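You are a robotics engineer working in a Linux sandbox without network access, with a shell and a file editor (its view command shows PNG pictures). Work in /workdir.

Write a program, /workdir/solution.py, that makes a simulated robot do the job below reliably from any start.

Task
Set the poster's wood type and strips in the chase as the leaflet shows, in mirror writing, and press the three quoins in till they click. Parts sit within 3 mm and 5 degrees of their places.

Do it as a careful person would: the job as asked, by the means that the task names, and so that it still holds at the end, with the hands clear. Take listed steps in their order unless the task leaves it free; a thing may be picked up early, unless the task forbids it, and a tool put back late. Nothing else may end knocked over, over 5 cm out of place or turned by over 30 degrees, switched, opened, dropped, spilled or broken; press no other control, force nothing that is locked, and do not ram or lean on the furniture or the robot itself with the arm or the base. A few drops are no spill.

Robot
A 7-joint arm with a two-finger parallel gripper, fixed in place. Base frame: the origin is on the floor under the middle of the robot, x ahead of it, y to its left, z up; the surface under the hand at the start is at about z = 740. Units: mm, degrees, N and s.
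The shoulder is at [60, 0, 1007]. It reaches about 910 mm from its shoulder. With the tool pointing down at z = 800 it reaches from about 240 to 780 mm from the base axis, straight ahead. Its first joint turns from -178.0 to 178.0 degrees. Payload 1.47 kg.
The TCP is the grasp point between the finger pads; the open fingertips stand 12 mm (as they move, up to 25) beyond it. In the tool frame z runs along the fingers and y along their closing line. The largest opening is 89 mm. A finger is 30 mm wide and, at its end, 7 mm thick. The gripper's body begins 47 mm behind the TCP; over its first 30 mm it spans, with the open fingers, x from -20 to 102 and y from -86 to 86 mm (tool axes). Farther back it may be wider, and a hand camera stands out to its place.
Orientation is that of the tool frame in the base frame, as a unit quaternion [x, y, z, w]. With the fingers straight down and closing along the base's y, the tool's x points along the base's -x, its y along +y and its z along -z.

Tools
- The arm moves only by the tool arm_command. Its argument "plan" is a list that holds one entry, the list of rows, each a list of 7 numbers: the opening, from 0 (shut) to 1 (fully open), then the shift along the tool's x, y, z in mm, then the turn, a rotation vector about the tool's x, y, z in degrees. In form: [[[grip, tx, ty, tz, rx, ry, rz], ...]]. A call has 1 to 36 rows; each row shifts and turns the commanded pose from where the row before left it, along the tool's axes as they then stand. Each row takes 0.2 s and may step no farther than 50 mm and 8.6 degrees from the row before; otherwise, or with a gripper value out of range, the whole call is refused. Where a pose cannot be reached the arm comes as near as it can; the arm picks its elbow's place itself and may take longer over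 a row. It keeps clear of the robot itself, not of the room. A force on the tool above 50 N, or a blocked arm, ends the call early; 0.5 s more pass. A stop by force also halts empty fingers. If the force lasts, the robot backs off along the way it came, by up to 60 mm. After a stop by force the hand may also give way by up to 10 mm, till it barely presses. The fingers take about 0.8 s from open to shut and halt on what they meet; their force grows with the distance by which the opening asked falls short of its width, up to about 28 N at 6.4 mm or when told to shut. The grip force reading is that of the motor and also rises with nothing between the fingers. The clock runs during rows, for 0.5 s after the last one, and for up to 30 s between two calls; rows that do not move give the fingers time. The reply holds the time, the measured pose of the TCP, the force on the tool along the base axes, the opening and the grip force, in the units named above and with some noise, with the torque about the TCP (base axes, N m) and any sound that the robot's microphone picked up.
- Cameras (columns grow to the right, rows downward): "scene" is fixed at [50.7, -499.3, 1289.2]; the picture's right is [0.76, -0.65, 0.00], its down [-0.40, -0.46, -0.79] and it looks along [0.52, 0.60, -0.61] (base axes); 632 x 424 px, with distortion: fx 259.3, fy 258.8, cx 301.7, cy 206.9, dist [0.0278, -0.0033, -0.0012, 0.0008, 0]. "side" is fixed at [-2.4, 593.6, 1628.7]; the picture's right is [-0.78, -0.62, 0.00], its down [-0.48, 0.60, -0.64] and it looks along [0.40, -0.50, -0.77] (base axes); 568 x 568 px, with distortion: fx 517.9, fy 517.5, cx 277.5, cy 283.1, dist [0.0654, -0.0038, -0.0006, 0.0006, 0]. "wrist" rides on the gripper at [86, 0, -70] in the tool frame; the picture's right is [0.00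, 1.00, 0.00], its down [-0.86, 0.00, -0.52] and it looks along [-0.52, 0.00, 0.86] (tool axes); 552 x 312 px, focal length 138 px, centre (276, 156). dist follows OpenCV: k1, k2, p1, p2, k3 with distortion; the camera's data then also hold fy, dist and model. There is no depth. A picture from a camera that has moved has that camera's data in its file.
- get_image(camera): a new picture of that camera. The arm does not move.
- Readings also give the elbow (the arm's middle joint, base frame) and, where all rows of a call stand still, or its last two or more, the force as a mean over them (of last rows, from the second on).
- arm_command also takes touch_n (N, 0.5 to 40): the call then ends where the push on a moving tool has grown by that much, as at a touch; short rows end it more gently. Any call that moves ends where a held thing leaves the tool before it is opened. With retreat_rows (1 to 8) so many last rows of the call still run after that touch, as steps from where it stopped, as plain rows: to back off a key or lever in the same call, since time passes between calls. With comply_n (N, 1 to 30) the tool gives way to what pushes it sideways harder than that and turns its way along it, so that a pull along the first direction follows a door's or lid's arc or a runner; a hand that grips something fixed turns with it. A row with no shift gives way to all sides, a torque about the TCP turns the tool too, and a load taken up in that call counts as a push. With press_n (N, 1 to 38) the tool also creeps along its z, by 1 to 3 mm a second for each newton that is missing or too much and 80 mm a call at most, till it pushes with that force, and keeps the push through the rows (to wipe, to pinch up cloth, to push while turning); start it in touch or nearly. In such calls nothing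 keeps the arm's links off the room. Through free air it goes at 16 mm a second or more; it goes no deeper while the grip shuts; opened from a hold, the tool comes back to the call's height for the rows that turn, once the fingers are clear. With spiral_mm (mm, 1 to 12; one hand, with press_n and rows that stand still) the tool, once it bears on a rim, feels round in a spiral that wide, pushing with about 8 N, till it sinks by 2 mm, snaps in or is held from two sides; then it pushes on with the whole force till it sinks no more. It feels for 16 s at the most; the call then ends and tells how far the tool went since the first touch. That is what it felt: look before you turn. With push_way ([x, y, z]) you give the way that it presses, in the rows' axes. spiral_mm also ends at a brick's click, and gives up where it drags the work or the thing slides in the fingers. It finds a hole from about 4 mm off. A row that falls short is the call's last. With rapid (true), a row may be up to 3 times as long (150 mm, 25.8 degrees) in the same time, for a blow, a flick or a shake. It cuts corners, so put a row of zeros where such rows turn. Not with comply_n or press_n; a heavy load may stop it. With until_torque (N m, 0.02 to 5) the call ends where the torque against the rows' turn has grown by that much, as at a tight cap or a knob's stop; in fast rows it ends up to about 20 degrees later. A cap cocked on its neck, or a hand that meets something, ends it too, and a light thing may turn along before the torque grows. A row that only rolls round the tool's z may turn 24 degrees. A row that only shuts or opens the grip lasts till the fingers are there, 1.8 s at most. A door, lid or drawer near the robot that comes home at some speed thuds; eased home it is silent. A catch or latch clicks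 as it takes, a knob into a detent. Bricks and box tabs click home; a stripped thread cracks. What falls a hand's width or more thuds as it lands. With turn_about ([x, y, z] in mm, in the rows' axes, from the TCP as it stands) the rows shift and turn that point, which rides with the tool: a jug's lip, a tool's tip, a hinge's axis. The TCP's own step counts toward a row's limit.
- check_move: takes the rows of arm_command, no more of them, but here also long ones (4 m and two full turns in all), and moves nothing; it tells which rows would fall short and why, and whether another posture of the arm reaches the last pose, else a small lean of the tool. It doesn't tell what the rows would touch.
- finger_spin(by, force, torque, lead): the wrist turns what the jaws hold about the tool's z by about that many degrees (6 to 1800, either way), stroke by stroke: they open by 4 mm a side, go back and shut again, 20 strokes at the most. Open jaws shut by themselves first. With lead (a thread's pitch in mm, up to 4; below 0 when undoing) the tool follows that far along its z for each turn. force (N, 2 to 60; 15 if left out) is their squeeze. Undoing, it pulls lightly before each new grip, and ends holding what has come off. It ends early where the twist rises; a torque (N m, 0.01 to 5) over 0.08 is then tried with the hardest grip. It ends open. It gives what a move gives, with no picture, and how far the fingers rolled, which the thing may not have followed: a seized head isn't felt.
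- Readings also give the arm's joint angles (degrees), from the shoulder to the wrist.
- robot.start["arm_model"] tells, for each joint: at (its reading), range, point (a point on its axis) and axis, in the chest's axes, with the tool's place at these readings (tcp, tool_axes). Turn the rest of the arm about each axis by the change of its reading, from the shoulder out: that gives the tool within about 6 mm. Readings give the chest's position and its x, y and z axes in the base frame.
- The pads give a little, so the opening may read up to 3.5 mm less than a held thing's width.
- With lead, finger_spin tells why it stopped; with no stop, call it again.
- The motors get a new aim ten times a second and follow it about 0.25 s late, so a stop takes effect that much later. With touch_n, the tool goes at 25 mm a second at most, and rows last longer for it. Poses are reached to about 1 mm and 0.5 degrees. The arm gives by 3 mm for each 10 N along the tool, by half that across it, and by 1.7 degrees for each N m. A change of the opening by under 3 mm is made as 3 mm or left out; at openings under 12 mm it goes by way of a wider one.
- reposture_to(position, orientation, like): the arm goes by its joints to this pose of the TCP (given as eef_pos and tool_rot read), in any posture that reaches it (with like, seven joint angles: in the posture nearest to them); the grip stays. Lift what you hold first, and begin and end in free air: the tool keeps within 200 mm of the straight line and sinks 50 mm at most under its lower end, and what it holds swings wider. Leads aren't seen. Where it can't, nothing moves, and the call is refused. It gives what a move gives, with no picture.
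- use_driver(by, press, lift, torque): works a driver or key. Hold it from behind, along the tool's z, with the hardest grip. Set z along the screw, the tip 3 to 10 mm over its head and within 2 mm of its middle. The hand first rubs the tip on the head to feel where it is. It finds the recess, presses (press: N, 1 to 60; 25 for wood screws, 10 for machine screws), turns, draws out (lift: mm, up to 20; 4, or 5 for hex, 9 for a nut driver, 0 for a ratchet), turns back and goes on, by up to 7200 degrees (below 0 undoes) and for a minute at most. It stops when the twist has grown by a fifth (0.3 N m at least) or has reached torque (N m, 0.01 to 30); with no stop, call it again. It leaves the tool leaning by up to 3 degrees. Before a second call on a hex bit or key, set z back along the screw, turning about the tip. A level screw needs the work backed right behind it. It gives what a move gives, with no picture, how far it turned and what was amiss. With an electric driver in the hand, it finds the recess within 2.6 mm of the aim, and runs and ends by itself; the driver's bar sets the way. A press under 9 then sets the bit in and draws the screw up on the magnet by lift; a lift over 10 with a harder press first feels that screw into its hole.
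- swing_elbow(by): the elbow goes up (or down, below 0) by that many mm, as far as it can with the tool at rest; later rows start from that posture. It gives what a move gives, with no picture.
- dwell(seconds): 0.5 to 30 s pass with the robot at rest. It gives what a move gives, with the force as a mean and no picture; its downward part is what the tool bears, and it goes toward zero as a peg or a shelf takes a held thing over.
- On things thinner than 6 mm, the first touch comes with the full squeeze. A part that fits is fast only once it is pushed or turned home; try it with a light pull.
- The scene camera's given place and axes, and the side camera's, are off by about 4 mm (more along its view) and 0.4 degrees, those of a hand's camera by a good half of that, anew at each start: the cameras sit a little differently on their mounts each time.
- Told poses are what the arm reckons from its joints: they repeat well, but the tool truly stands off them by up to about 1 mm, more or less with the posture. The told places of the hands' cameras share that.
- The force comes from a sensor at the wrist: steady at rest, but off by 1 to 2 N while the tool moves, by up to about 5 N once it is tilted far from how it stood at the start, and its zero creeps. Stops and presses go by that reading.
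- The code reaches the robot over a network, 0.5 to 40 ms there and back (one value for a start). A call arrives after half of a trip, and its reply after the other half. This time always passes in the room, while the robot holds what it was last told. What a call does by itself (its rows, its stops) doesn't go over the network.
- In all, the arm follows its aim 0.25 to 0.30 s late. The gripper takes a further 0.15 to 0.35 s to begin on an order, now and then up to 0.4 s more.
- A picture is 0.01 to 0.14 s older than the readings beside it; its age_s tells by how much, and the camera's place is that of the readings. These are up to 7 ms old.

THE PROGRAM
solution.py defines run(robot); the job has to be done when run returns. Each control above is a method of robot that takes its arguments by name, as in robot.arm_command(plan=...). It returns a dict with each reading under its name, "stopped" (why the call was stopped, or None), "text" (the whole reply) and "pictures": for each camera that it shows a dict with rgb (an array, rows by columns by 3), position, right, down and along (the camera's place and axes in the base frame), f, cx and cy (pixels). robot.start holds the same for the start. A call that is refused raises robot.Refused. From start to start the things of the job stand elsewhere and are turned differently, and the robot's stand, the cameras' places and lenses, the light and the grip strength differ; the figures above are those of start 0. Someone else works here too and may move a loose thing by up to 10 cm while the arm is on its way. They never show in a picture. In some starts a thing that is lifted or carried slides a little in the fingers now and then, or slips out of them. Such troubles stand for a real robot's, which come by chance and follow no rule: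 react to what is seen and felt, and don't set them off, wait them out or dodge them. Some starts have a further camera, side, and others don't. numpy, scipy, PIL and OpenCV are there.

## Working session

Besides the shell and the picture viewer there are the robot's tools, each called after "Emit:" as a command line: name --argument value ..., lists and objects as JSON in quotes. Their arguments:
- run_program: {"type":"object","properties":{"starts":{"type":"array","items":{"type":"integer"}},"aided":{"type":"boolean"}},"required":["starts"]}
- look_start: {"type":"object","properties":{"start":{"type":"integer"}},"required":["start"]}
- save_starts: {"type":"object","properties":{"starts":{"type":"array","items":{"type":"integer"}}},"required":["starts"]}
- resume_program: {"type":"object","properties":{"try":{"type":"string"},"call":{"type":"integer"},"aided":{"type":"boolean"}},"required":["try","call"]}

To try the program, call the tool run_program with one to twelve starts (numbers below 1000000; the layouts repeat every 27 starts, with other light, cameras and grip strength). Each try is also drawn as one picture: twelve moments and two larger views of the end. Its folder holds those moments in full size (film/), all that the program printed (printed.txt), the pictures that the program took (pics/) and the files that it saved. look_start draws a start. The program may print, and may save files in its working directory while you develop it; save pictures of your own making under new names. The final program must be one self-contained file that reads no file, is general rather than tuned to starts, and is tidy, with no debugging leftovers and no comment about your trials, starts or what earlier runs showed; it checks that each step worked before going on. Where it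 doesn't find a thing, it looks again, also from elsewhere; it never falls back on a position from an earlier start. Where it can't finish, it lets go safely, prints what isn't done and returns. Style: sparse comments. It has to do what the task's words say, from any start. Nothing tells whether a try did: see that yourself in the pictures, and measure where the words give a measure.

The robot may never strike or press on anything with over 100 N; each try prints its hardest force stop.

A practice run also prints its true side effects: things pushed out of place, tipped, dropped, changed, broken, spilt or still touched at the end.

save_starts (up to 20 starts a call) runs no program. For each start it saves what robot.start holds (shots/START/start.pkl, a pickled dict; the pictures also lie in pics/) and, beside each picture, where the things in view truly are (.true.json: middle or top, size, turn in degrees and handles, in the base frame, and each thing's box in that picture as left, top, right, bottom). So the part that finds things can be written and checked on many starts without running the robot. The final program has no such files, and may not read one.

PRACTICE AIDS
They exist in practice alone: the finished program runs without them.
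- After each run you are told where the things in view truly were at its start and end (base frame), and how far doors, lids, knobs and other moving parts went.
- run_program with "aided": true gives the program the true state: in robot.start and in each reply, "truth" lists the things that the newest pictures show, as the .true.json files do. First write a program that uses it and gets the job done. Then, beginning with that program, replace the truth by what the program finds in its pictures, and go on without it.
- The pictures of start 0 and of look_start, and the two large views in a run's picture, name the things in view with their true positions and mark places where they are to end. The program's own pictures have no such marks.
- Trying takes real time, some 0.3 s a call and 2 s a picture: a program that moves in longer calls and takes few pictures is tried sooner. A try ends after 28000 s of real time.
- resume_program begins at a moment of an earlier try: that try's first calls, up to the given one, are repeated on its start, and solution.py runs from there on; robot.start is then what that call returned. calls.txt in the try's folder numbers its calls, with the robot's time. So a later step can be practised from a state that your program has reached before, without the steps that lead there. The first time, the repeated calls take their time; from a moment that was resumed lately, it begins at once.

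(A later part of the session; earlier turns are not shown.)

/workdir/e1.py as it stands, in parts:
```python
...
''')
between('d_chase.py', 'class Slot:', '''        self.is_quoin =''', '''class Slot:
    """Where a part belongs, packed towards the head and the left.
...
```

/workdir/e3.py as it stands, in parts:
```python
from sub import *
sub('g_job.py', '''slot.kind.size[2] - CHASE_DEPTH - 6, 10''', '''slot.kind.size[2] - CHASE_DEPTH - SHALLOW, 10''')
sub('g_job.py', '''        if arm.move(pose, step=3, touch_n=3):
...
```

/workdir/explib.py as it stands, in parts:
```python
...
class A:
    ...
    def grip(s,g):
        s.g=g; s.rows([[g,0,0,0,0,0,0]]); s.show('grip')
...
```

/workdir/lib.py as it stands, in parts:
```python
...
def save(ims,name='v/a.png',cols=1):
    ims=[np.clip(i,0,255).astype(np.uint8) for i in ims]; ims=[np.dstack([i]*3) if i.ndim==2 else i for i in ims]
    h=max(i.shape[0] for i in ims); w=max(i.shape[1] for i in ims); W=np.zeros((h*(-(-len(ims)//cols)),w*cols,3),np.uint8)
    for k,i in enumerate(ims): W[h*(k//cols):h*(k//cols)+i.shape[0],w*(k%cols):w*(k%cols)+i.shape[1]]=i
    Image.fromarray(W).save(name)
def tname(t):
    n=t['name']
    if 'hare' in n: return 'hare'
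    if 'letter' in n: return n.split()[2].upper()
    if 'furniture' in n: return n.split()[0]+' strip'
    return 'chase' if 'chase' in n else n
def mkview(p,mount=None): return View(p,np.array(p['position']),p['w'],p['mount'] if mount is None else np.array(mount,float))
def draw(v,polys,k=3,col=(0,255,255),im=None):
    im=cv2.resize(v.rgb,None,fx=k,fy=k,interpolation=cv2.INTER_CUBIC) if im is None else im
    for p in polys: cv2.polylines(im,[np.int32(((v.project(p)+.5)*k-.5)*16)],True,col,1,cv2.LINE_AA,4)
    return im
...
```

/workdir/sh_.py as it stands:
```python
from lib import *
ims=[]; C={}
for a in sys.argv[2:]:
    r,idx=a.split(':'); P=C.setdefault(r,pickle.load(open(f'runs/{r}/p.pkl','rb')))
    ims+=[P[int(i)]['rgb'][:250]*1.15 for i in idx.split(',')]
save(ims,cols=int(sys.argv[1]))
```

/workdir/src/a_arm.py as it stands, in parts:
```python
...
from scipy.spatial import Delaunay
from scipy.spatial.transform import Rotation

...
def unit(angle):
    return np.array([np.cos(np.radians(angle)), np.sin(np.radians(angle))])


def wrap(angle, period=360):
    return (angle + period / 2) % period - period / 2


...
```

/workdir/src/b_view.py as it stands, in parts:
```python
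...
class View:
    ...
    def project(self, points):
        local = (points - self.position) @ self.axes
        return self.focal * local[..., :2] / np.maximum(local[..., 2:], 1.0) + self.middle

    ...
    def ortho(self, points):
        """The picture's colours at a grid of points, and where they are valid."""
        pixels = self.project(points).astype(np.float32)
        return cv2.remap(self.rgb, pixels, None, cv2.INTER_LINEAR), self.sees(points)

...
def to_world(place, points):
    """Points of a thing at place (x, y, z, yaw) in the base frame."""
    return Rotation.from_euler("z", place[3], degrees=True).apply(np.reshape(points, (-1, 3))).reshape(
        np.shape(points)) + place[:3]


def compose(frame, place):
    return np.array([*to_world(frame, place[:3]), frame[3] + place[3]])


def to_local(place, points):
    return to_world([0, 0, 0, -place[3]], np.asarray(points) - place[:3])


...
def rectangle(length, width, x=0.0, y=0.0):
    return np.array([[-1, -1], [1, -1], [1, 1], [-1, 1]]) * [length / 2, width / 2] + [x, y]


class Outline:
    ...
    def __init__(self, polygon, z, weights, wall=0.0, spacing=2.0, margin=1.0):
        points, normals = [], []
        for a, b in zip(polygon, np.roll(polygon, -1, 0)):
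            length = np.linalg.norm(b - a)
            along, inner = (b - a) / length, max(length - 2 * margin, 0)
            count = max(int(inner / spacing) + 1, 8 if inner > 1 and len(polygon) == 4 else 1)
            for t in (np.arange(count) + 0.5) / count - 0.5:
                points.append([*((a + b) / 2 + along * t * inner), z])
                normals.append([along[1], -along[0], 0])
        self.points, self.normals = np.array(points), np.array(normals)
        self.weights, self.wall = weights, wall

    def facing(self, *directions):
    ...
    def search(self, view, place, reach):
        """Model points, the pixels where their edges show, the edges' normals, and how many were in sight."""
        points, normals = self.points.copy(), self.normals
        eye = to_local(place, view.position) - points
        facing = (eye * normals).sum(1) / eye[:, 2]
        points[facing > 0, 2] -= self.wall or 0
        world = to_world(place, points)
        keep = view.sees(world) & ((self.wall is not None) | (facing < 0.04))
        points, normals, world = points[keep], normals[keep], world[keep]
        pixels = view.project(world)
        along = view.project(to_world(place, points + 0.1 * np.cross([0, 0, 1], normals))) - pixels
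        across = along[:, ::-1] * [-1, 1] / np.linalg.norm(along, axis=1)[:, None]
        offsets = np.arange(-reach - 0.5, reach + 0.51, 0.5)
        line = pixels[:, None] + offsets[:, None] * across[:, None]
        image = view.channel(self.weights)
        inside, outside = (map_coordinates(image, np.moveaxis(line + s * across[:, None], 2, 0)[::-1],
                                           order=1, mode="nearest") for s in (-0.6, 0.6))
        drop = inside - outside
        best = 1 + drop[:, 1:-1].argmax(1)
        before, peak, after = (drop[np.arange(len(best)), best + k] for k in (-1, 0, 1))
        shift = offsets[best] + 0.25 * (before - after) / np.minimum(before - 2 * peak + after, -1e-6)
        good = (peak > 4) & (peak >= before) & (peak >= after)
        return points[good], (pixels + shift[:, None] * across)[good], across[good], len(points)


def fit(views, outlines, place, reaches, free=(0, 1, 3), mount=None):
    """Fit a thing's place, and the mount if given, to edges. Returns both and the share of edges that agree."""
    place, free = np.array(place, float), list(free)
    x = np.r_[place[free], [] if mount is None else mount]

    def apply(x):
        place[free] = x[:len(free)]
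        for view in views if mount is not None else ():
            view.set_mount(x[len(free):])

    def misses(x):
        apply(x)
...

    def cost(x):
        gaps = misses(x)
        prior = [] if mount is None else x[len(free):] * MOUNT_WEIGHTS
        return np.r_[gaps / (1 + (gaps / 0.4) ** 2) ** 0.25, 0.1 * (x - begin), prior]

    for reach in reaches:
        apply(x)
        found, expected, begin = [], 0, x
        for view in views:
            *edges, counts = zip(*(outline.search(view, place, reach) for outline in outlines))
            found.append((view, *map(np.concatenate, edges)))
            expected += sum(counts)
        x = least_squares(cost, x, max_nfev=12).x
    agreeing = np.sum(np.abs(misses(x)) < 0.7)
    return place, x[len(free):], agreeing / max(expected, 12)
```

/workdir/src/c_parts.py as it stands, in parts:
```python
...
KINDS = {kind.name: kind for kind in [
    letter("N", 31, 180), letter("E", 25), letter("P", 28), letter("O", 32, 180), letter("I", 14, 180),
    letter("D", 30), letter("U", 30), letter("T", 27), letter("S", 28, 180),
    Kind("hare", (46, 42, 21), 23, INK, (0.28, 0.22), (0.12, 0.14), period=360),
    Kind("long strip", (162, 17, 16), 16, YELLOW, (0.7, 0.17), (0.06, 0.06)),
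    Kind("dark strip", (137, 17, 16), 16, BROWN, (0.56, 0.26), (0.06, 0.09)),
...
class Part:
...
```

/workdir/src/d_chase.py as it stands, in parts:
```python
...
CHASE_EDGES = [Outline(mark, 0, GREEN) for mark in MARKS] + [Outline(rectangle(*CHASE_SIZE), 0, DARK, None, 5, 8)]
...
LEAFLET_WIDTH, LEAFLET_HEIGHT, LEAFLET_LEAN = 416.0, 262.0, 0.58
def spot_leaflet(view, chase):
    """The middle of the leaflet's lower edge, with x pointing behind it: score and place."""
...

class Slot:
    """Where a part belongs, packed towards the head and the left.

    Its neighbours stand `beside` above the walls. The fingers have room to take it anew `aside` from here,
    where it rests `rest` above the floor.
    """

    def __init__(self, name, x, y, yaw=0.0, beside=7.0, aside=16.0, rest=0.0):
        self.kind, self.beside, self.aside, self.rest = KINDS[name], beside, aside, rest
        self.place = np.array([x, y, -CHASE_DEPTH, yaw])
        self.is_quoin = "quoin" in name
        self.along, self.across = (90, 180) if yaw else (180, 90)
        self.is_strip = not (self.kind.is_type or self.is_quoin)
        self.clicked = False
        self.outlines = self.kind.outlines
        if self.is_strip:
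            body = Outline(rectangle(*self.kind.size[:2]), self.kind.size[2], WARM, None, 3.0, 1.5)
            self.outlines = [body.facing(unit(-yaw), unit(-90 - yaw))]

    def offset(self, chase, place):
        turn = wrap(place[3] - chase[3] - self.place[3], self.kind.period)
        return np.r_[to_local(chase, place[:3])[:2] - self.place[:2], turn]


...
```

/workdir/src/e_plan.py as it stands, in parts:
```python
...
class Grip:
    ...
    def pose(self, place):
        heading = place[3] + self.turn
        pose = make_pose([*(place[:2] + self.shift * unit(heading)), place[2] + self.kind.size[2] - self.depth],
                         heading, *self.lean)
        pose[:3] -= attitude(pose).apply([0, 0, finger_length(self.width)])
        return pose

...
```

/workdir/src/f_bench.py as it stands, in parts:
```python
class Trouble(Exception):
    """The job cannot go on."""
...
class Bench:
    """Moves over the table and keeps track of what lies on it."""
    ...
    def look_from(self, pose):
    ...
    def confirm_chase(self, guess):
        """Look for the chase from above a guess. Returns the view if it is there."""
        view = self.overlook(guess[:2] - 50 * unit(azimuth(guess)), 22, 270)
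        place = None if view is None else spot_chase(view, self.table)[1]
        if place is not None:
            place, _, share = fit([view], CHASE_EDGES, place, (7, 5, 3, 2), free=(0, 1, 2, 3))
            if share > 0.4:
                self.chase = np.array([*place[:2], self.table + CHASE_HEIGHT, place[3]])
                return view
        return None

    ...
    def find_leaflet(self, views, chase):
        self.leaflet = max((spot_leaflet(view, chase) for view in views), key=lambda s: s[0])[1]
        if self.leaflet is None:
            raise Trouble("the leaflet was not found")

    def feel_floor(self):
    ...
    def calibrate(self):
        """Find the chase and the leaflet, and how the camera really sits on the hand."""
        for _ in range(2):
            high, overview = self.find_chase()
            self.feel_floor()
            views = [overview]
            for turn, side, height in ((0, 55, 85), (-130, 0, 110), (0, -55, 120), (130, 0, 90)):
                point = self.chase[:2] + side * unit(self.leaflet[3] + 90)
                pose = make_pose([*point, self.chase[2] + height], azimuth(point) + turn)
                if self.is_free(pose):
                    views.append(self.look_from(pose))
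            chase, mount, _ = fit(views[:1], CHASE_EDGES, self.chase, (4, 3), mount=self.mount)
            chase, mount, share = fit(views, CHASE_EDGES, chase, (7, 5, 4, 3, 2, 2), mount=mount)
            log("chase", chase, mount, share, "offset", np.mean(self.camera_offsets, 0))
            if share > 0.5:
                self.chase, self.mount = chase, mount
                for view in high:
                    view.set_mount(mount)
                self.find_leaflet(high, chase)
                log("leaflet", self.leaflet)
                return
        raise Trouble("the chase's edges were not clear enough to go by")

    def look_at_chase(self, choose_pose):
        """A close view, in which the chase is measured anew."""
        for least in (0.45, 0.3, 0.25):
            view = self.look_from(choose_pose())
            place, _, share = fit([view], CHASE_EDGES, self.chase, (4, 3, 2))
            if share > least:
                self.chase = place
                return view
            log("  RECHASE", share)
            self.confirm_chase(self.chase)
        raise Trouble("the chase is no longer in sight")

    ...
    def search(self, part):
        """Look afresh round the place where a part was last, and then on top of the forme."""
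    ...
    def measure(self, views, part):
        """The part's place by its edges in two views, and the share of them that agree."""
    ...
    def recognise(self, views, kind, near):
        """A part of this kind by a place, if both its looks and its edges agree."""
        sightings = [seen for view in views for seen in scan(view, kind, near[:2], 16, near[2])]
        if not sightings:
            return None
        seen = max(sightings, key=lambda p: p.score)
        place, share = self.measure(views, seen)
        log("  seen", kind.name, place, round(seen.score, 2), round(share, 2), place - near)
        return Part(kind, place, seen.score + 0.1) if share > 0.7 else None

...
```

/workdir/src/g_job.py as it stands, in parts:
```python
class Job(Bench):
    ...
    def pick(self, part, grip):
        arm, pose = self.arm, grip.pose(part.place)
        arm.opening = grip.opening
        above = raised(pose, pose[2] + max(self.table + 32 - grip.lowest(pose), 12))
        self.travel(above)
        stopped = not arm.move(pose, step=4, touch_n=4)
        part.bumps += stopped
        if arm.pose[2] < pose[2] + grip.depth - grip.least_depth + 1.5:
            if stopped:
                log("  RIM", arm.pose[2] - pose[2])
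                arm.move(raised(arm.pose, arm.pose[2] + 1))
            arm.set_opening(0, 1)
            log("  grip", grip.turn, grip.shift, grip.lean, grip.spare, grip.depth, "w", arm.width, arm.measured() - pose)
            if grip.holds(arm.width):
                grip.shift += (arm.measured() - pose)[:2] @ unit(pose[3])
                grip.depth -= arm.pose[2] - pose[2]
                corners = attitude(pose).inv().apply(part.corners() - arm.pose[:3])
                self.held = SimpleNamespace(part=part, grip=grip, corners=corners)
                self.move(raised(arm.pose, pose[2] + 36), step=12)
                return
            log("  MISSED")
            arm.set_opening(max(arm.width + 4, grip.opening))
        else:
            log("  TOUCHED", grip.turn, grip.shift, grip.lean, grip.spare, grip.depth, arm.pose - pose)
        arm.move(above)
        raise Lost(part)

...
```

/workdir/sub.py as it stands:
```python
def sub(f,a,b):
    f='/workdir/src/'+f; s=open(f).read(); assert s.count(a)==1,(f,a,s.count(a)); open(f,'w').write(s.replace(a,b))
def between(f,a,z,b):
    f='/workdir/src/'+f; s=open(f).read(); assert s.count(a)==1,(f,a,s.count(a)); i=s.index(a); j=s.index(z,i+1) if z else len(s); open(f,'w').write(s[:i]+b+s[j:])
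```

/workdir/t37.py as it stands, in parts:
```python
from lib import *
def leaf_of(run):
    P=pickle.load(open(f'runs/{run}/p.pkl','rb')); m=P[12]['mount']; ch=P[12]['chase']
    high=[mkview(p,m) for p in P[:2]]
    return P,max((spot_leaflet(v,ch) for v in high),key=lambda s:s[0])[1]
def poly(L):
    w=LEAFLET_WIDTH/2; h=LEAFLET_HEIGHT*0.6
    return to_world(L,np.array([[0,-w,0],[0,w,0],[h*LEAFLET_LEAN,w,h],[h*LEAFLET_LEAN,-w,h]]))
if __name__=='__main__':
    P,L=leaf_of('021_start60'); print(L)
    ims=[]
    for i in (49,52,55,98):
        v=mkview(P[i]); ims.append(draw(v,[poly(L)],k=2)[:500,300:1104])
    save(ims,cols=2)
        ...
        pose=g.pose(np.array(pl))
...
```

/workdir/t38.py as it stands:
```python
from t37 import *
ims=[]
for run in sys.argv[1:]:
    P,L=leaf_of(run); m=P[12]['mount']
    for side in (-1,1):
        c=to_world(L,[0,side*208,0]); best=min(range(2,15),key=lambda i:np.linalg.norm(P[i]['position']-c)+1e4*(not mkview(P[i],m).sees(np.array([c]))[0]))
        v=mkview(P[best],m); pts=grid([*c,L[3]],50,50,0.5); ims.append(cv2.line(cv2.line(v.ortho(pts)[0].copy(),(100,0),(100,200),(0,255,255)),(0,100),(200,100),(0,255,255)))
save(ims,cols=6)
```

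View /workdir/v/a.png

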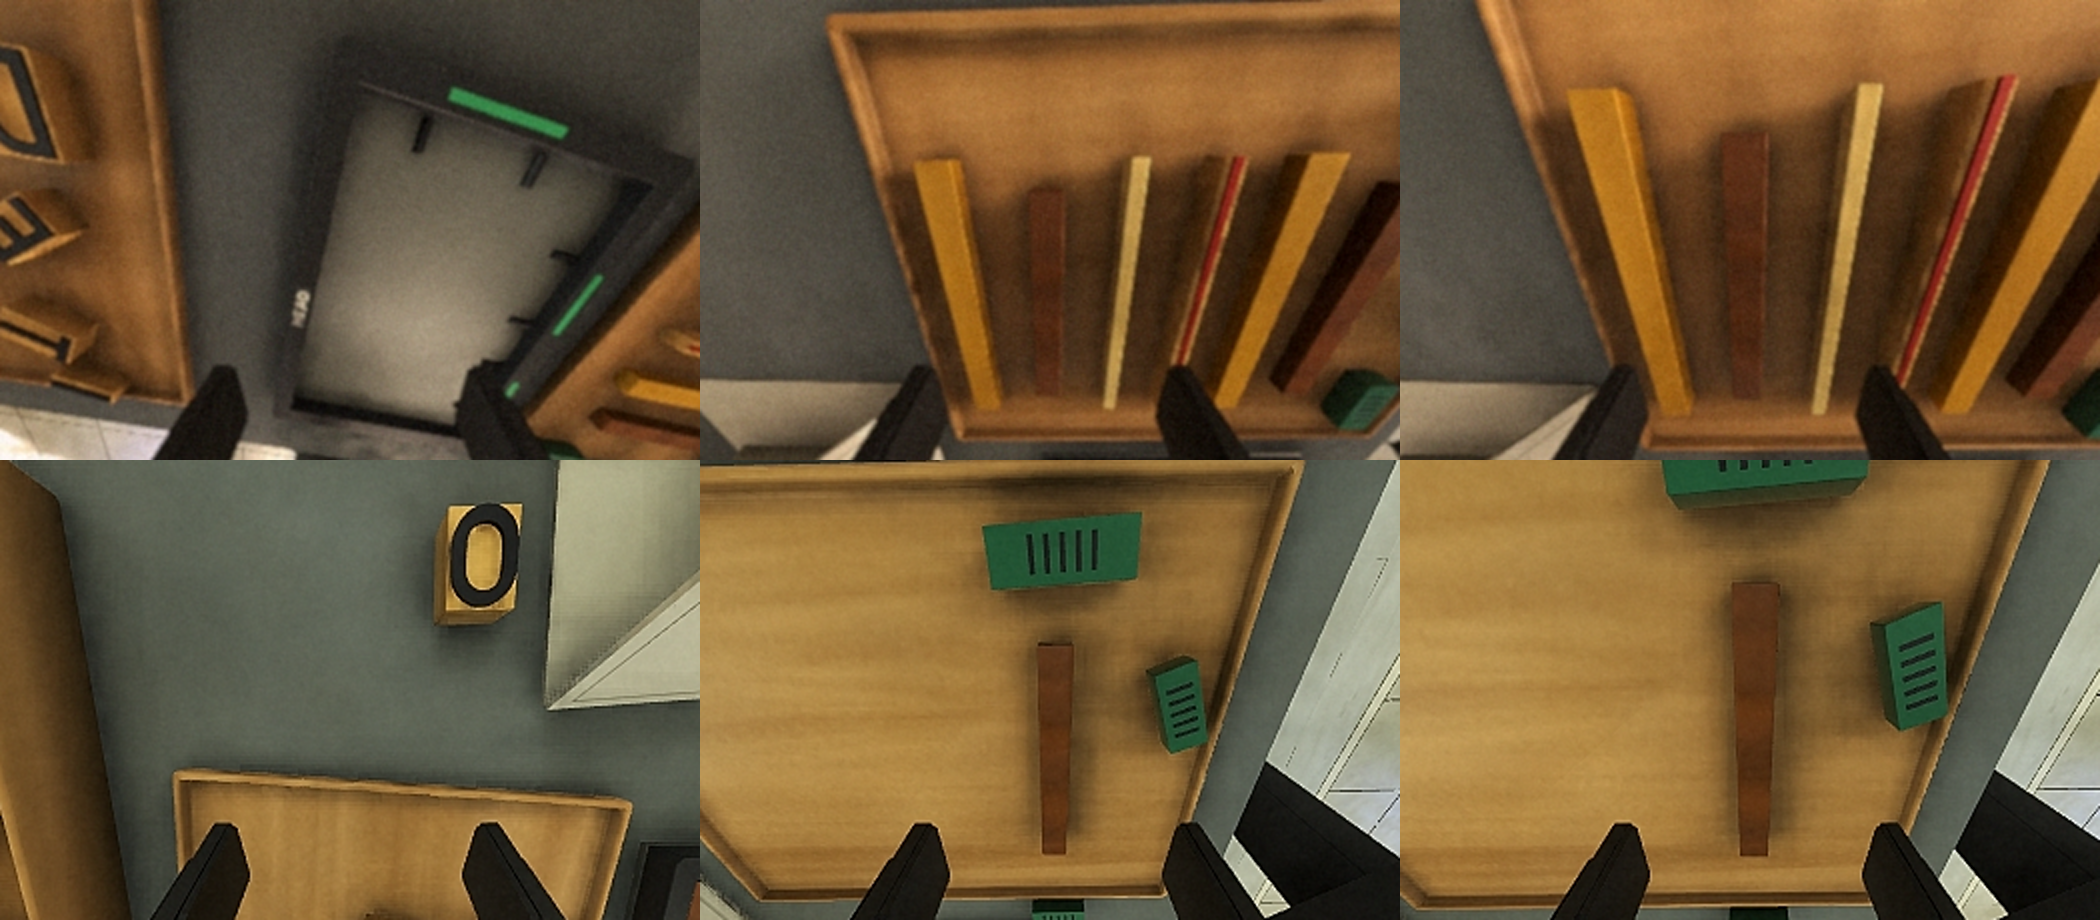

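```bash
cd /workdir && nproc && cat > t40.py <<'EOF'
# benchmark of logged sightings: recompute measure() and compare with truth
from lib import *
import re
from multiprocessing import Pool
def log(*a): pass
def one(run):
    P=pickle.load(open(f'runs/{run}/p.pkl','rb')); out=[]
    if not P[-1].get('truth'): return out
    b=Bench.__new__(Bench); lastT={}
    for l in open(f'runs/{run}/log.txt'):
        m=re.match(r'\[(\d+)\|\d+\]\s+seen (.+?) \[(.+?)\] (\S+) (\S+)',l)
        if not m: continue
        n=int(m[1]); kind=KINDS[m[2]]; place=np.array(m[3].split(),float); views=[mkview(p) for p in P[n-2:n]]
        b.chase=P[n-1]['chase']; b.table=b.chase[2]-21
        start=np.r_[place[:2]+[1,-1],b.table+4,place[3]+2]
        pl,share=b.measure(views,Part(kind,start))
        T=[t for p in P[n-2:n] for t in (p['truth'] or []) if tname(t)==kind.name]
        err=None
        if kind.is_type or 'strip' in kind.name:
            err=np.array([99,99,99,99.])
            if T:
                t=min(T,key=lambda t:np.linalg.norm(np.array(t['centre'][:2])-pl[:2]))
                err=np.r_[to_local([*t['centre'][:2],0,t['yaw']],pl[:3])[:2],pl[2]-t['foot_top_z'][0],wrap(pl[3]-t['yaw'],180)]
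        out.append((run,n,kind.name,float(m[4]),float(m[5]),share,err))
    return out
if __name__=='__main__':
    runs=[r.split('/')[1] for r in sorted(glob.glob('runs/017*')+glob.glob('runs/019*')+glob.glob('runs/02[1-9]*'))]
    R=sum(Pool(8).map(one,runs),[]); pickle.dump(R,open('R40.pkl','wb'))
    real=[r for r in R if r[6] is not None and np.abs(r[6][:2]).max()<7]; fake=[r for r in R if r[6] is not None and np.abs(r[6][:2]).max()>=7]
    for name,sel in (('type',lambda k:KINDS[k].is_type),('long',lambda k:k=='long strip'),('dark',lambda k:k=='dark strip')):
        E=np.array([r[6] for r in real if sel(r[2])]); S=np.array([r[5] for r in real if sel(r[2])])
        print(name,len(E),'rms',np.sqrt((E**2).mean(0)),'p99',np.percentile(np.abs(E),99,axis=0),'share pct',np.percentile(S,[0,1,5,50]))
    print('lowest real',[(r[0][4:],r[1],r[2],r[3],round(float(r[5]),2)) for r in sorted(real,key=lambda r:r[5])[:12]])
    print('lowest real score',[(r[0][4:],r[1],r[2],r[3],round(float(r[5]),2)) for r in sorted(real,key=lambda r:r[3])[:8]])
    lone=[r for r in fake if not any(q[0]==r[0] and q[1]==r[1] for q in real)]
    print('fake alone',[(r[0][4:],r[1],r[2],r[3],round(float(r[5]),2)) for r in sorted(lone,key=lambda r:-r[5]-r[3])[:14]])
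    print('rivals',[(r[0][4:],r[1],r[2],r[3],round(float(r[5]),2)) for r in sorted([r for r in fake if not any(r is q for q in lone)],key=lambda r:-r[5]-r[3])[:8]])
    for k in ('reglet','rule','short quoin','long quoin'): print(k,sorted((round(float(r[5]),2),r[3]) for r in R if r[2]==k)[:6])
EOF
time python t40.py
```

```text
2multiprocessing.pool.RemoteTraceback: 
"""
Traceback (most recent call last):
  File "/workdir/t40.py", line 16, in one
    pl,share=b.measure(views,Part(kind,start))
             ~~~~~~~~~^^^^^^^^^^^^^^^^^^^^^^^^
  File "/workdir/src/f_bench.py", line 250, in measure
    log("  z", part.kind.name, round(place[2] - floor, 1), round(floor - self.table), round(share, 2)) if abs(place[2] - floor) > 2 else None
    ^^^
NameError: name 'log' is not defined
"""

The above exception was the direct cause of the following exception:

Traceback (most recent call last):
  File "/workdir/t40.py", line 28, in <module>
    R=sum(Pool(8).map(one,runs),[]); pickle.dump(R,open('R40.pkl','wb'))
          ~~~~~~~~~~~^^^^^^^^^^
NameError: name 'log' is not defined

real	0m9.637s
user	0m15.302s
sys	0m2.411s
```

```bash
cd /workdir && grep -q "^def log" lib.py || echo "def log(*a): pass" >> lib.py; sed -i 's/Pool(8)/Pool(2)/' t40.py; export OMP_NUM_THREADS=1 OPENBLAS_NUM_THREADS=1; time python t40.py; cat > e4.py <<'EOF'
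from sub import *
sub('b_view.py', '''        self.weights, self.wall = weights, wall
''', '''        self.weights, self.wall, self.spacing = weights, wall, spacing
''')
sub('b_view.py', '''        drop = inside - outside
''', '''        # Pool neighbours along the same edge against grain.
        pool = (cdist(points, points) < 2.5 * self.spacing) & (normals @ normals.T > 0.9)
        drop = pool @ (inside - outside) / pool.sum(1, keepdims=True)
''')
sub('a_arm.py', '''from scipy.spatial.transform''', '''from scipy.spatial.distance import cdist
from scipy.spatial.transform''')
EOF
python e4.py; time python t40.py
```

```text
type 293 rms [0.47 0.47 0.29 0.49] p99 [1.24 1.29 0.65 1.34] share pct [0.42 0.8  0.84 0.96]
long 51 rms [0.62 0.51 0.31 0.24] p99 [1.71 1.37 0.65 0.52] share pct [0.97 0.98 0.99 1.  ]
dark 47 rms [0.63 0.46 0.29 0.28] p99 [1.3  1.11 0.65 0.59] share pct [0.54 0.59 0.68 0.96]
lowest real [('start38', 30, 'hare', 0.89, 0.42), ('start52', 59, 'O', 0.85, 0.5), ('start53', 16, 'dark strip', 0.89, 0.54), ('start53', 41, 'dark strip', 0.92, 0.65), ('start52', 98, 'dark strip', 0.95, 0.68), ('start38', 16, 'dark strip', 0.93, 0.7), ('start42', 19, 'dark strip', 0.93, 0.77), ('start42', 16, 'dark strip', 0.93, 0.78), ('start38', 33, 'hare', 0.91, 0.78), ('start51', 16, 'dark strip', 0.94, 0.8), ('start52', 76, 'U', 0.94, 0.8), ('start38', 107, 'dark strip', 0.93, 0.8)]
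lowest real score [('start37', 99, 'I', 0.74, 0.96), ('start37', 125, 'I', 0.74, 0.92), ('start37', 58, 'I', 0.76, 0.88), ('start37', 63, 'I', 0.76, 0.97), ('start37', 94, 'I', 0.76, 0.98), ('start37', 120, 'I', 0.76, 0.94), ('start61', 67, 'I', 0.76, 1.0), ('start37', 73, 'I', 0.77, 0.93)]
fake alone [('start52', 141, 'dark strip', 0.69, 0.71), ('start53', 19, 'dark strip', 0.58, 0.34), ('start56', 78, 'dark strip', 0.61, 0.31), ('start53', 22, 'dark strip', 0.59, 0.22), ('start52', 125, 'dark strip', 0.55, 0.11)]
rivals [('start40', 36, 'I', 0.8, 0.91), ('start41', 36, 'I', 0.77, 0.92), ('start63', 48, 'I', 0.77, 0.92), ('start52', 47, 'I', 0.79, 0.9), ('start39', 47, 'I', 0.78, 0.9), ('start60', 38, 'I', 0.78, 0.9), ('start50', 47, 'I', 0.77, 0.91), ('start49', 48, 'I', 0.76, 0.91)]
reglet [(0.24, 0.57), (0.3, 0.58), (0.42, 0.58), (0.45, 0.59), (0.51, 0.56), (0.95, 0.9)]
rule [(0.7, 0.85), (0.72, 0.84), (0.72, 0.94), (0.76, 0.87), (0.76, 0.87), (0.77, 0.91)]
short quoin [(0.53, 0.55), (0.65, 0.54), (0.68, 0.83), (0.71, 0.82), (0.73, 0.82), (0.73, 0.82)]
long quoin [(0.16, 0.58), (0.26, 0.57), (0.47, 0.61), (0.57, 0.58), (0.6, 0.58), (0.6, 0.58)]
type 293 rms [0.47 0.47 0.29 0.5 ] p99 [1.23 1.3  0.65 1.33] share pct [0.42 0.81 0.86 0.97]
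long 51 rms [0.62 0.51 0.31 0.24] p99 [1.7  1.37 0.65 0.52] share pct [0.98 0.99 0.99 1.  ]
dark 47 rms [0.62 0.46 0.29 0.29] p99 [1.28 1.09 0.65 0.6 ] share pct [0.67 0.68 0.8  0.99]
lowest real [('start38', 30, 'hare', 0.89, 0.42), ('start52', 59, 'O', 0.85, 0.5), ('start52', 98, 'dark strip', 0.95, 0.67), ('start53', 16, 'dark strip', 0.89, 0.68), ('start42', 16, 'dark strip', 0.93, 0.79), ('start38', 33, 'hare', 0.91, 0.79), ('start42', 19, 'dark strip', 0.93, 0.81), ('start52', 76, 'U', 0.94, 0.82), ('start38', 16, 'dark strip', 0.93, 0.82), ('start53', 41, 'dark strip', 0.92, 0.82), ('start48', 31, 'N', 0.91, 0.82), ('start48', 27, 'hare', 0.92, 0.82)]
lowest real score [('start37', 99, 'I', 0.74, 0.94), ('start37', 125, 'I', 0.74, 0.94), ('start37', 58, 'I', 0.76, 0.88), ('start37', 63, 'I', 0.76, 0.94), ('start37', 94, 'I', 0.76, 0.95), ('start37', 120, 'I', 0.76, 0.94), ('start61', 67, 'I', 0.76, 1.0), ('start37', 73, 'I', 0.77, 0.94)]
fake alone [('start52', 141, 'dark strip', 0.69, 0.76), ('start53', 22, 'dark strip', 0.59, 0.43), ('start53', 19, 'dark strip', 0.58, 0.41), ('start56', 78, 'dark strip', 0.61, 0.21), ('start52', 125, 'dark strip', 0.55, 0.03)]
rivals [('start40', 36, 'I', 0.8, 0.97), ('start39', 47, 'I', 0.78, 0.99), ('start52', 47, 'I', 0.79, 0.97), ('start60', 38, 'I', 0.78, 0.98), ('start41', 36, 'I', 0.77, 0.98), ('start63', 48, 'I', 0.77, 0.98), ('start50', 47, 'I', 0.77, 0.98), ('start60', 38, 'I', 0.77, 0.96)]
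reglet [(0.21, 0.57), (0.37, 0.58), (0.41, 0.58), (0.51, 0.56), (0.57, 0.59), (0.96, 0.9)]
rule [(0.72, 0.84), (0.72, 0.85), (0.73, 0.94), (0.75, 0.87), (0.77, 0.87), (0.77, 0.91)]
short quoin [(0.53, 0.55), (0.69, 0.54), (0.77, 0.81), (0.77, 0.82), (0.77, 0.82), (0.78, 0.82)]
long quoin [(0.2, 0.58), (0.25, 0.57), (0.5, 0.61), (0.65, 0.58), (0.66, 0.58), (0.66, 0.58)]
real	0m19.949s
user	0m30.436s
sys	0m1.598s

real	0m18.488s
user	0m30.577s
sys	0m1.520s
```

```bash
cd /workdir && cat > t41.py <<'EOF'
from lib import *
import re
from multiprocessing import Pool
def one(run):
    P=pickle.load(open(f'runs/{run}/p.pkl','rb')); rng=np.random.default_rng(0)
    idx=[int(m[1])-1 for l in open(f'runs/{run}/log.txt') for m in [re.match(r'\[(\d+)\|\d+\]\s+(hand|set) ',l)] if m][::3]
    ch=P[12]['chase']; m=P[12]['mount']
    cal=fit([mkview(p,m) for p in P[2:7]],CHASE_EDGES,ch,(3,2))[2]; ov=fit([mkview(P[2],np.zeros(6))],CHASE_EDGES,ch,(7,5,3,2),free=(0,1,2,3))[2]
    good=[];bad=[];err=[]
    for i in idx or [3,4,5]:
        v=mkview(P[i],m); c=P[i]['chase']; pl,_,s=fit([v],CHASE_EDGES,c,(4,3,2)); good.append(s)
        T=[t for t in P[i]['truth'] or [] if tname(t)=='chase']
        if T: err.append(np.r_[pl[:2]-T[0]['centre'][:2],wrap(pl[3]-T[0]['yaw'])])
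        for d in (12,25,60):
            pl,_,s=fit([v],CHASE_EDGES,c+[*(d*unit(rng.choice([0,90,180,270,45,135])+c[3])),0,0],(4,3,2))
            if np.linalg.norm(pl[:2]-c[:2])>3: bad.append(s)
    return run,round(cal,2),round(ov,2),np.percentile(good,[0,10,50]),np.percentile(bad,[50,90,100]),np.abs(err).max(0) if err else None
if __name__=='__main__':
    for r in Pool(2).map(one,[r.split('/')[1] for r in sorted(glob.glob('runs/02[1-9]*'))]): print(*r)
EOF
export OMP_NUM_THREADS=1 OPENBLAS_NUM_THREADS=1; time python t41.py; python sh_.py 2 019_start38:28,29 022_start52:57,58
```

```text
021_start43 0.79 0.81 [0.7  0.75 0.83] [0.27 0.5  0.74] [1.04 1.8  0.81]
021_start56 0.73 0.8 [0.58 0.67 0.89] [0.29 0.44 0.55] [0.6  1.14 0.18]
021_start60 0.81 0.82 [0.58 0.7  0.86] [0.3 0.5 0.7] [1.1  0.83 0.2 ]
022_start44 0.89 0.95 [0.72 0.84 0.93] [0.27 0.56 0.7 ] [0.87 1.52 0.5 ]
022_start45 0.92 1.0 [0.72 0.78 0.89] [0.29 0.49 0.68] [0.69 1.21 0.26]
022_start46 0.84 0.84 [0.7  0.74 0.9 ] [0.32 0.51 0.88] [0.68 0.66 0.28]
022_start47 0.88 0.89 [0.71 0.76 0.89] [0.24 0.42 0.54] [0.25 0.31 0.42]
022_start48 0.71 0.68 [0.58 0.65 0.77] [0.21 0.46 0.56] [0.72 0.95 0.28]
022_start49 0.84 0.73 [0.53 0.7  0.86] [0.3  0.53 0.86] [0.99 1.31 0.43]
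022_start50 0.93 1.0 [0.76 0.89 0.98] [0.32 0.5  0.71] [0.68 0.53 0.23]
022_start51 0.75 0.81 [0.46 0.55 0.75] [0.16 0.47 0.79] [2.94 3.65 0.22]
022_start52 0.99 1.0 [0.88 0.91 0.96] [0.3  0.53 0.83] [0.37 0.54 0.51]
022_start53 0.53 0.6 [0.48 0.51 0.63] [0.27 0.35 0.35] [0.81 0.3  0.38]
real	0m10.005s
user	0m16.309s
sys	0m0.354s
```

View /workdir/v/a.png

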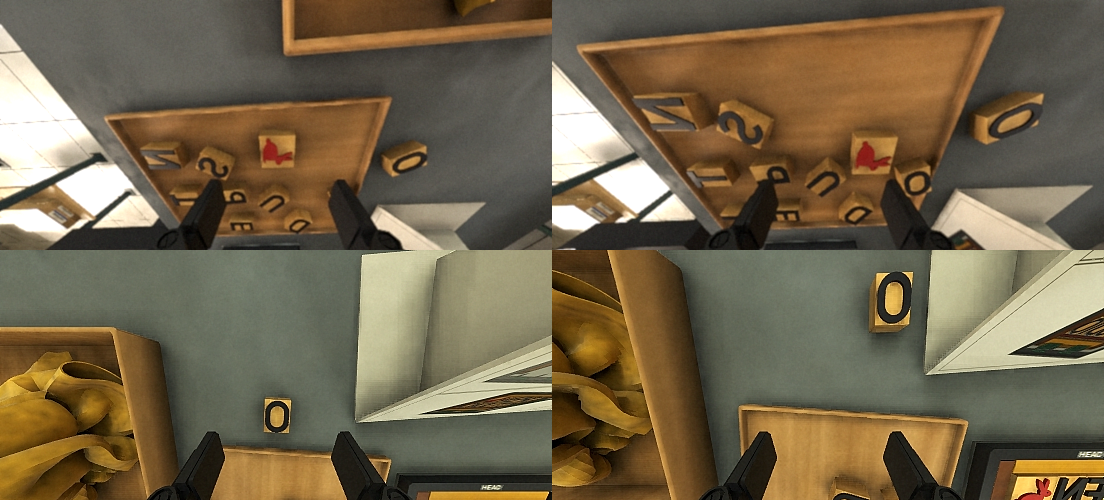

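```bash
cd /workdir && cat > t42.py <<'EOF'
from lib import *
import re
run='022_start51'
P=pickle.load(open(f'runs/{run}/p.pkl','rb')); m=P[12]['mount']
idx=sorted({int(m_[1])-1 for l in open(f'runs/{run}/log.txt') for m_ in [re.match(r'\[(\d+)\|\d+\]\s+(hand|set) ',l)] if m_})
ims=[]
for i in idx:
    v=mkview(P[i],m); c=P[i]['chase']; pl,_,s=fit([v],CHASE_EDGES,c,(4,3,2)); t=[t for t in P[i]['truth'] if tname(t)=='chase'][0]
    e=np.r_[to_local([*t['centre'][:2],0,t['yaw']],pl[:3])[:2],wrap(pl[3]-t['yaw'])]
    if np.abs(e).max()>1.5:
        print(i,e,round(s,2),P[i]['pose'], to_local([*t['centre'][:2],0,t['yaw']],c[:3])[:2])
        im=draw(v,[],k=2)
        for o in CHASE_EDGES:
            pts,px,_,_=o.search(v,pl,2)
            for q,w in zip(px,v.project(to_world(pl,pts))): cv2.circle(im,tuple(np.int32((q+.5)*2)),1,(255,0,0),-1); cv2.circle(im,tuple(np.int32((w+.5)*2)),1,(0,255,255),-1)
        ims.append(im[:500,150:950]*1.2)
save(ims[:4],cols=2)
EOF
python t42.py
```

```text
50 [ 4.67 -0.34 -0.07] 0.55 [380.2  417.9  839.7  132.71  -0.1   -0.05] [ 0.67 -1.07]
```

View /workdir/v/a.png

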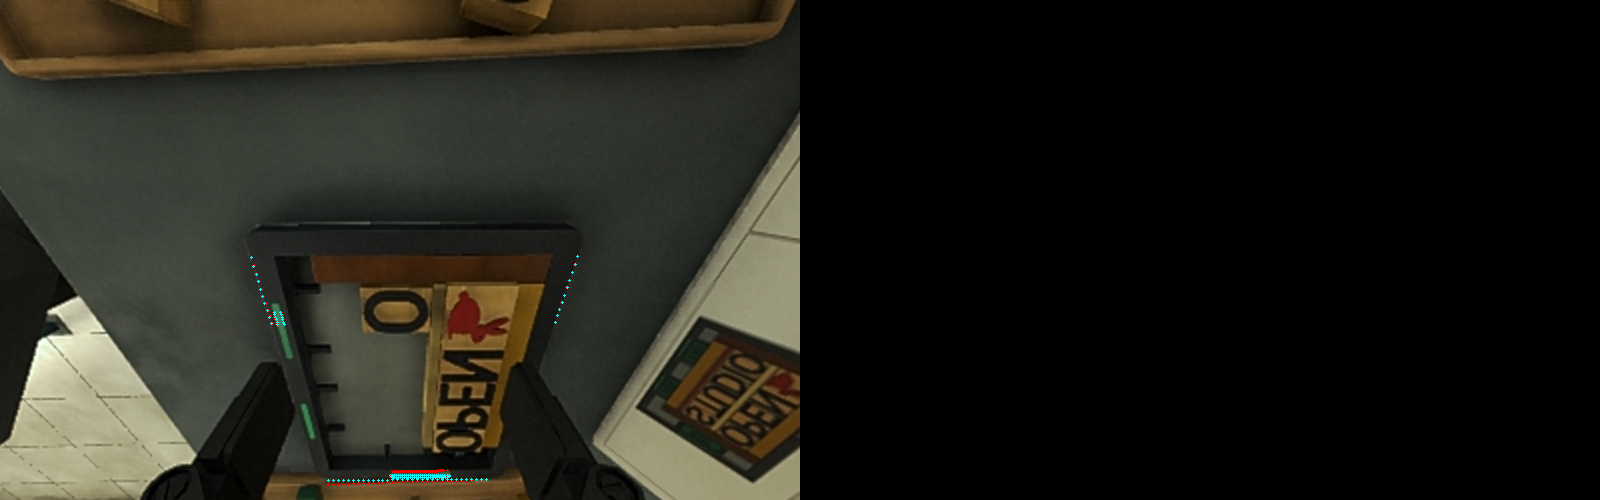

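```bash
cd /workdir && cat > e5.py <<'EOF'
from sub import *
sub('b_view.py', '''def fit(views, outlines, place, reaches, free=(0, 1, 3), mount=None):
    """Fit a thing's place, and the mount if given, to edges. Returns both and the share of edges that agree."""
    place, free = np.array(place, float), list(free)
    x = np.r_''', '''def fit(views, outlines, place, reaches, free=(0, 1, 3), mount=None, trust=0.05):
    """Fit a thing's place, and the mount if given, to edges. Returns both and the share of edges that agree."""
    place, free = np.array(place, float), list(free)
    x = begin = np.r_''')
sub('b_view.py', '0.1 * (x - begin)', 'trust * (x - begin)')
sub('b_view.py', 'found, expected, begin = [], 0, x', 'found, expected = [], 0')
EOF
python e5.py; cat > t43.py <<'EOF'
from lib import *
import re
from multiprocessing import Pool
TR=(0.05,1.5,3,5)
def one(run):
    P=pickle.load(open(f'runs/{run}/p.pkl','rb')); m=P[12]['mount']
    idx=sorted({(int(m_[1])-1,m_[2]) for l in open(f'runs/{run}/log.txt') for m_ in [re.match(r'\[(\d+)\|\d+\]\s+(hand|set) ',l)] if m_})
    out=[]
    for tr in TR:
        c=P[12]['chase']; E=[]
        for i,w in idx:
            v=mkview(P[i],m); c,_,s=fit([v],CHASE_EDGES,c,(4,3,2),trust=tr); t=[t for t in P[i]['truth'] if tname(t)=='chase'][0]
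            E.append(np.r_[to_local([*t['centre'][:2],0,t['yaw']],c[:3])[:2],wrap(c[3]-t['yaw']),s,w=='hand'])
        out.append(np.array(E).reshape(-1,5))
    return out
if __name__=='__main__':
    R=Pool(2).map(one,[r.split('/')[1] for r in sorted(glob.glob('runs/02[1-9]*'))])
    for k,tr in enumerate(TR):
        E=np.vstack([r[k] for r in R])
        for h in (0,1):
            e=E[E[:,4]==h]; print(tr,h,'rms',np.sqrt((e[:,:3]**2).mean(0)),'max',np.abs(e[:,:3]).max(0),'share',np.percentile(e[:,3],[0,2,50]))
EOF
export OMP_NUM_THREADS=1 OPENBLAS_NUM_THREADS=1; time python t43.py; python - <<'EOF'
import pickle
P=pickle.load(open('/workdir/runs/022_start51/p.pkl','rb')); print(P[20]['truth'][0])
EOF
```

```text
0.05 0 rms [0.57 0.47 0.28] max [4.65 1.84 0.81] share [0.5  0.56 0.86]
0.05 1 rms [0.54 0.49 0.29] max [1.58 1.9  0.79] share [0.46 0.58 0.88]
1.5 0 rms [0.48 0.46 0.28] max [1.49 1.84 0.81] share [0.49 0.56 0.86]
1.5 1 rms [0.5  0.47 0.27] max [1.38 1.87 0.8 ] share [0.47 0.59 0.88]
3 0 rms [0.45 0.46 0.28] max [1.2  1.84 0.81] share [0.47 0.57 0.86]
3 1 rms [0.47 0.45 0.27] max [1.23 1.8  0.85] share [0.46 0.6  0.88]
5 0 rms [0.44 0.46 0.27] max [1.11 1.71 0.81] share [0.46 0.57 0.86]
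5 1 rms [0.45 0.43 0.26] max [1.15 1.44 0.82] share [0.46 0.62 0.87]
{'name': 'poster chase', 'centre': [439.0, 368.0, 750.0], 'size': [245.0, 185.0, 21.0], 'yaw': -47.0, 'tilt': 0, 'foot_top_z': [740.0, 761.0]}
real	0m27.998s
user	0m43.678s
sys	0m1.857s
```

```bash
cd /workdir && cat > e6.py <<'EOF'
from sub import *
sub('f_bench.py', '''if share > 0.7 else None''', '''if share > max(0.55, 2.2 - 2 * seen.score) else None''')
sub('f_bench.py', '''            if share > 0.4:
                self.chase = np''', '''            if share > 0.35:
                self.chase = np''')
sub('f_bench.py', '''            if share > 0.5:
                self.chase, self.mount''', '''            if share > 0.38:
                self.chase, self.mount''')
sub('f_bench.py', '''        for least in (0.45, 0.3, 0.25):
            view = self.look_from(choose_pose())
            place, _, share = fit([view], CHASE_EDGES, self.chase, (4, 3, 2))
''', '''        for least in (0.42, 0.3, 0.2):
            view = self.look_from(choose_pose())
            stayed = fit([view], CHASE_EDGES, self.chase, (4, 3, 2), trust=3)
            moved = fit([view], CHASE_EDGES, self.chase, (9, 5, 3, 2))
            log("  SHIFTED", moved[0] - self.chase, stayed[2], moved[2]) if moved[2] > stayed[2] + 0.15 else None
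            place, _, share = moved if moved[2] > stayed[2] + 0.15 else stayed
''')
sub('f_bench.py', '''        self.leaflet = max((spot_leaflet(view, chase) for view in views), key=lambda s: s[0])[1]
        if self.leaflet is None:
            raise Trouble("the leaflet was not found")
''', '''        place = max((spot_leaflet(view, chase) for view in views), key=lambda s: s[0])[1]
        if place is None:
            raise Trouble("the leaflet was not found")
        self.leaflet = centre_leaflet(views, place)
''')
sub('d_chase.py', '''class Slot:''', '''def centre_leaflet(views, leaflet):
    """Shift the leaflet's place along its lower edge till both its sides match."""
    shifts, width = np.arange(-35, 36), round(LEAFLET_WIDTH)
    up, along = np.meshgrid(np.arange(4, 80, 2.0), np.arange(-36, width + 37) - width / 2)
    points, rise = to_world(leaflet, np.dstack([up * LEAFLET_LEAN, along, up])), 0
    for view in views:
        colours, valid = view.ortho(points)
        white = np.log(colours.min(2) + 12)
        rise = rise + ((white[2:] - white[:-2]) * valid[2:] * valid[:-2]).sum(1)
    best = gaussian_filter(rise[:len(shifts)] - rise[width:], 2).argmax()
    return compose(leaflet, [0, shifts[best], 0, 0])


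class Slot:''')
sub('g_job.py', '''        if arm.pose[2] < pose[2] + grip.depth - grip.least_depth + 1.5:''', '''        if arm.pose[2] < pose[2] + max(grip.depth - grip.least_depth - 1.5, 1.5):''')
EOF
python e6.py; sed -i 's/return P,max((spot_leaflet(v,ch) for v in high),key=lambda s:s\[0\])\[1\]/return P,centre_leaflet(high,max((spot_leaflet(v,ch) for v in high),key=lambda s:s[0])[1])/' t37.py; python t38.py 021_start60 021_start56 021_start43 019_start37 019_start38 019_start40 019_start41 019_start42 022_start47 022_start50 022_start52 022_start53
```

```text
(no output)
```

View /workdir/v/a.png

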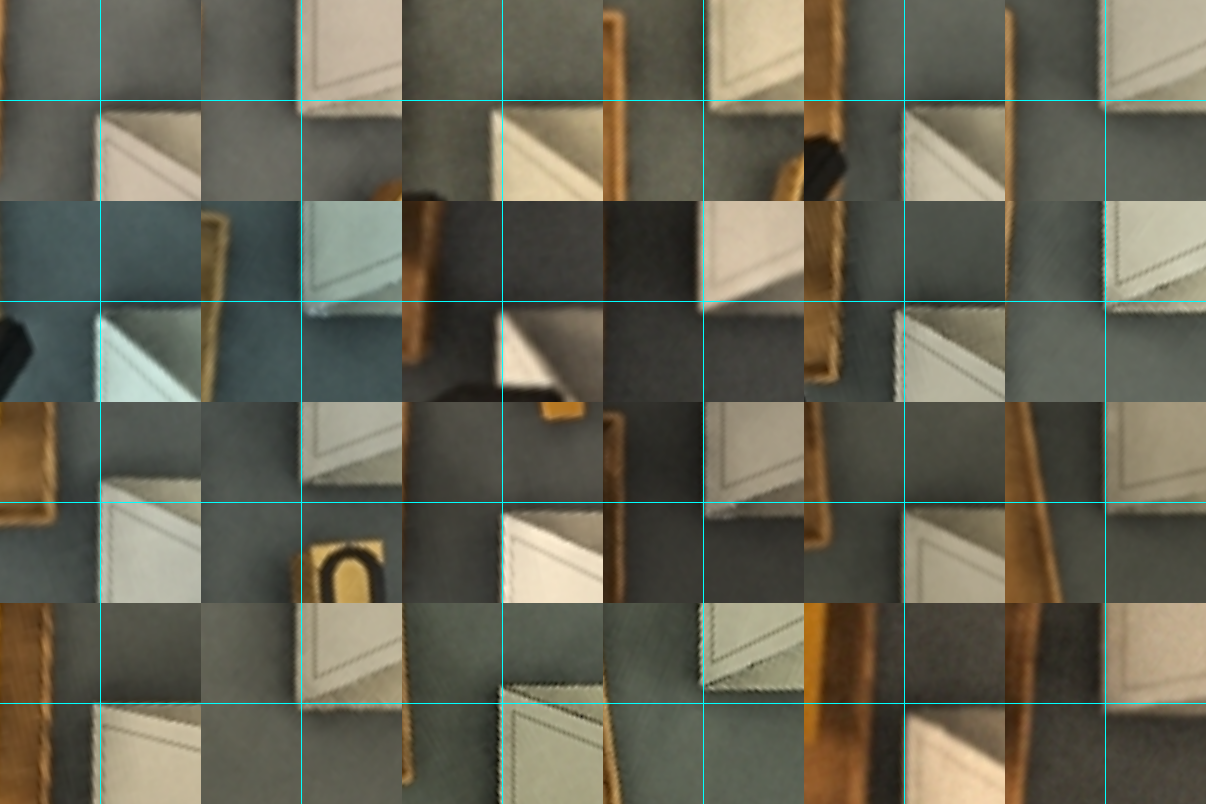

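```bash
cd /workdir && sed -i 's/np.arange(4, 80, 2.0)/np.arange(110, 230, 3.0)/' src/d_chase.py && python t38.py 021_start60 021_start56 021_start43 019_start37 019_start38 019_start40 019_start41 019_start42 022_start47 022_start50 022_start52 022_start53 && cp v/a.png v/b.png && cat > t44.py <<'EOF'
from t37 import *
ims=[]
for run in ('021_start60','019_start41','022_start52'):
    P,L=leaf_of(run); m=P[12]['mount']
    for p in P[:2]:
        v=mkview(p,m); up,along=np.meshgrid(np.arange(280,-10,-1.0),np.arange(260,-260,-1.),indexing='ij')
        im=v.ortho(to_world(L,np.dstack([up*LEAFLET_LEAN,along,up])))[0].copy()
        cv2.rectangle(im,(52,18),(468,280),(0,255,255)); ims.append(im)
save(ims,cols=2)
EOF
python t44.py; python -c "
from PIL import Image
a=Image.open('/workdir/v/a.png'); b=Image.open('/workdir/v/b.png').resize((900,600)); c=Image.new('RGB',(a.width+900,a.height)); c.paste(a,(0,0)); c.paste(b,(a.width,0)); c.save('/workdir/v/a.png')"
```

```text
(no output)
```

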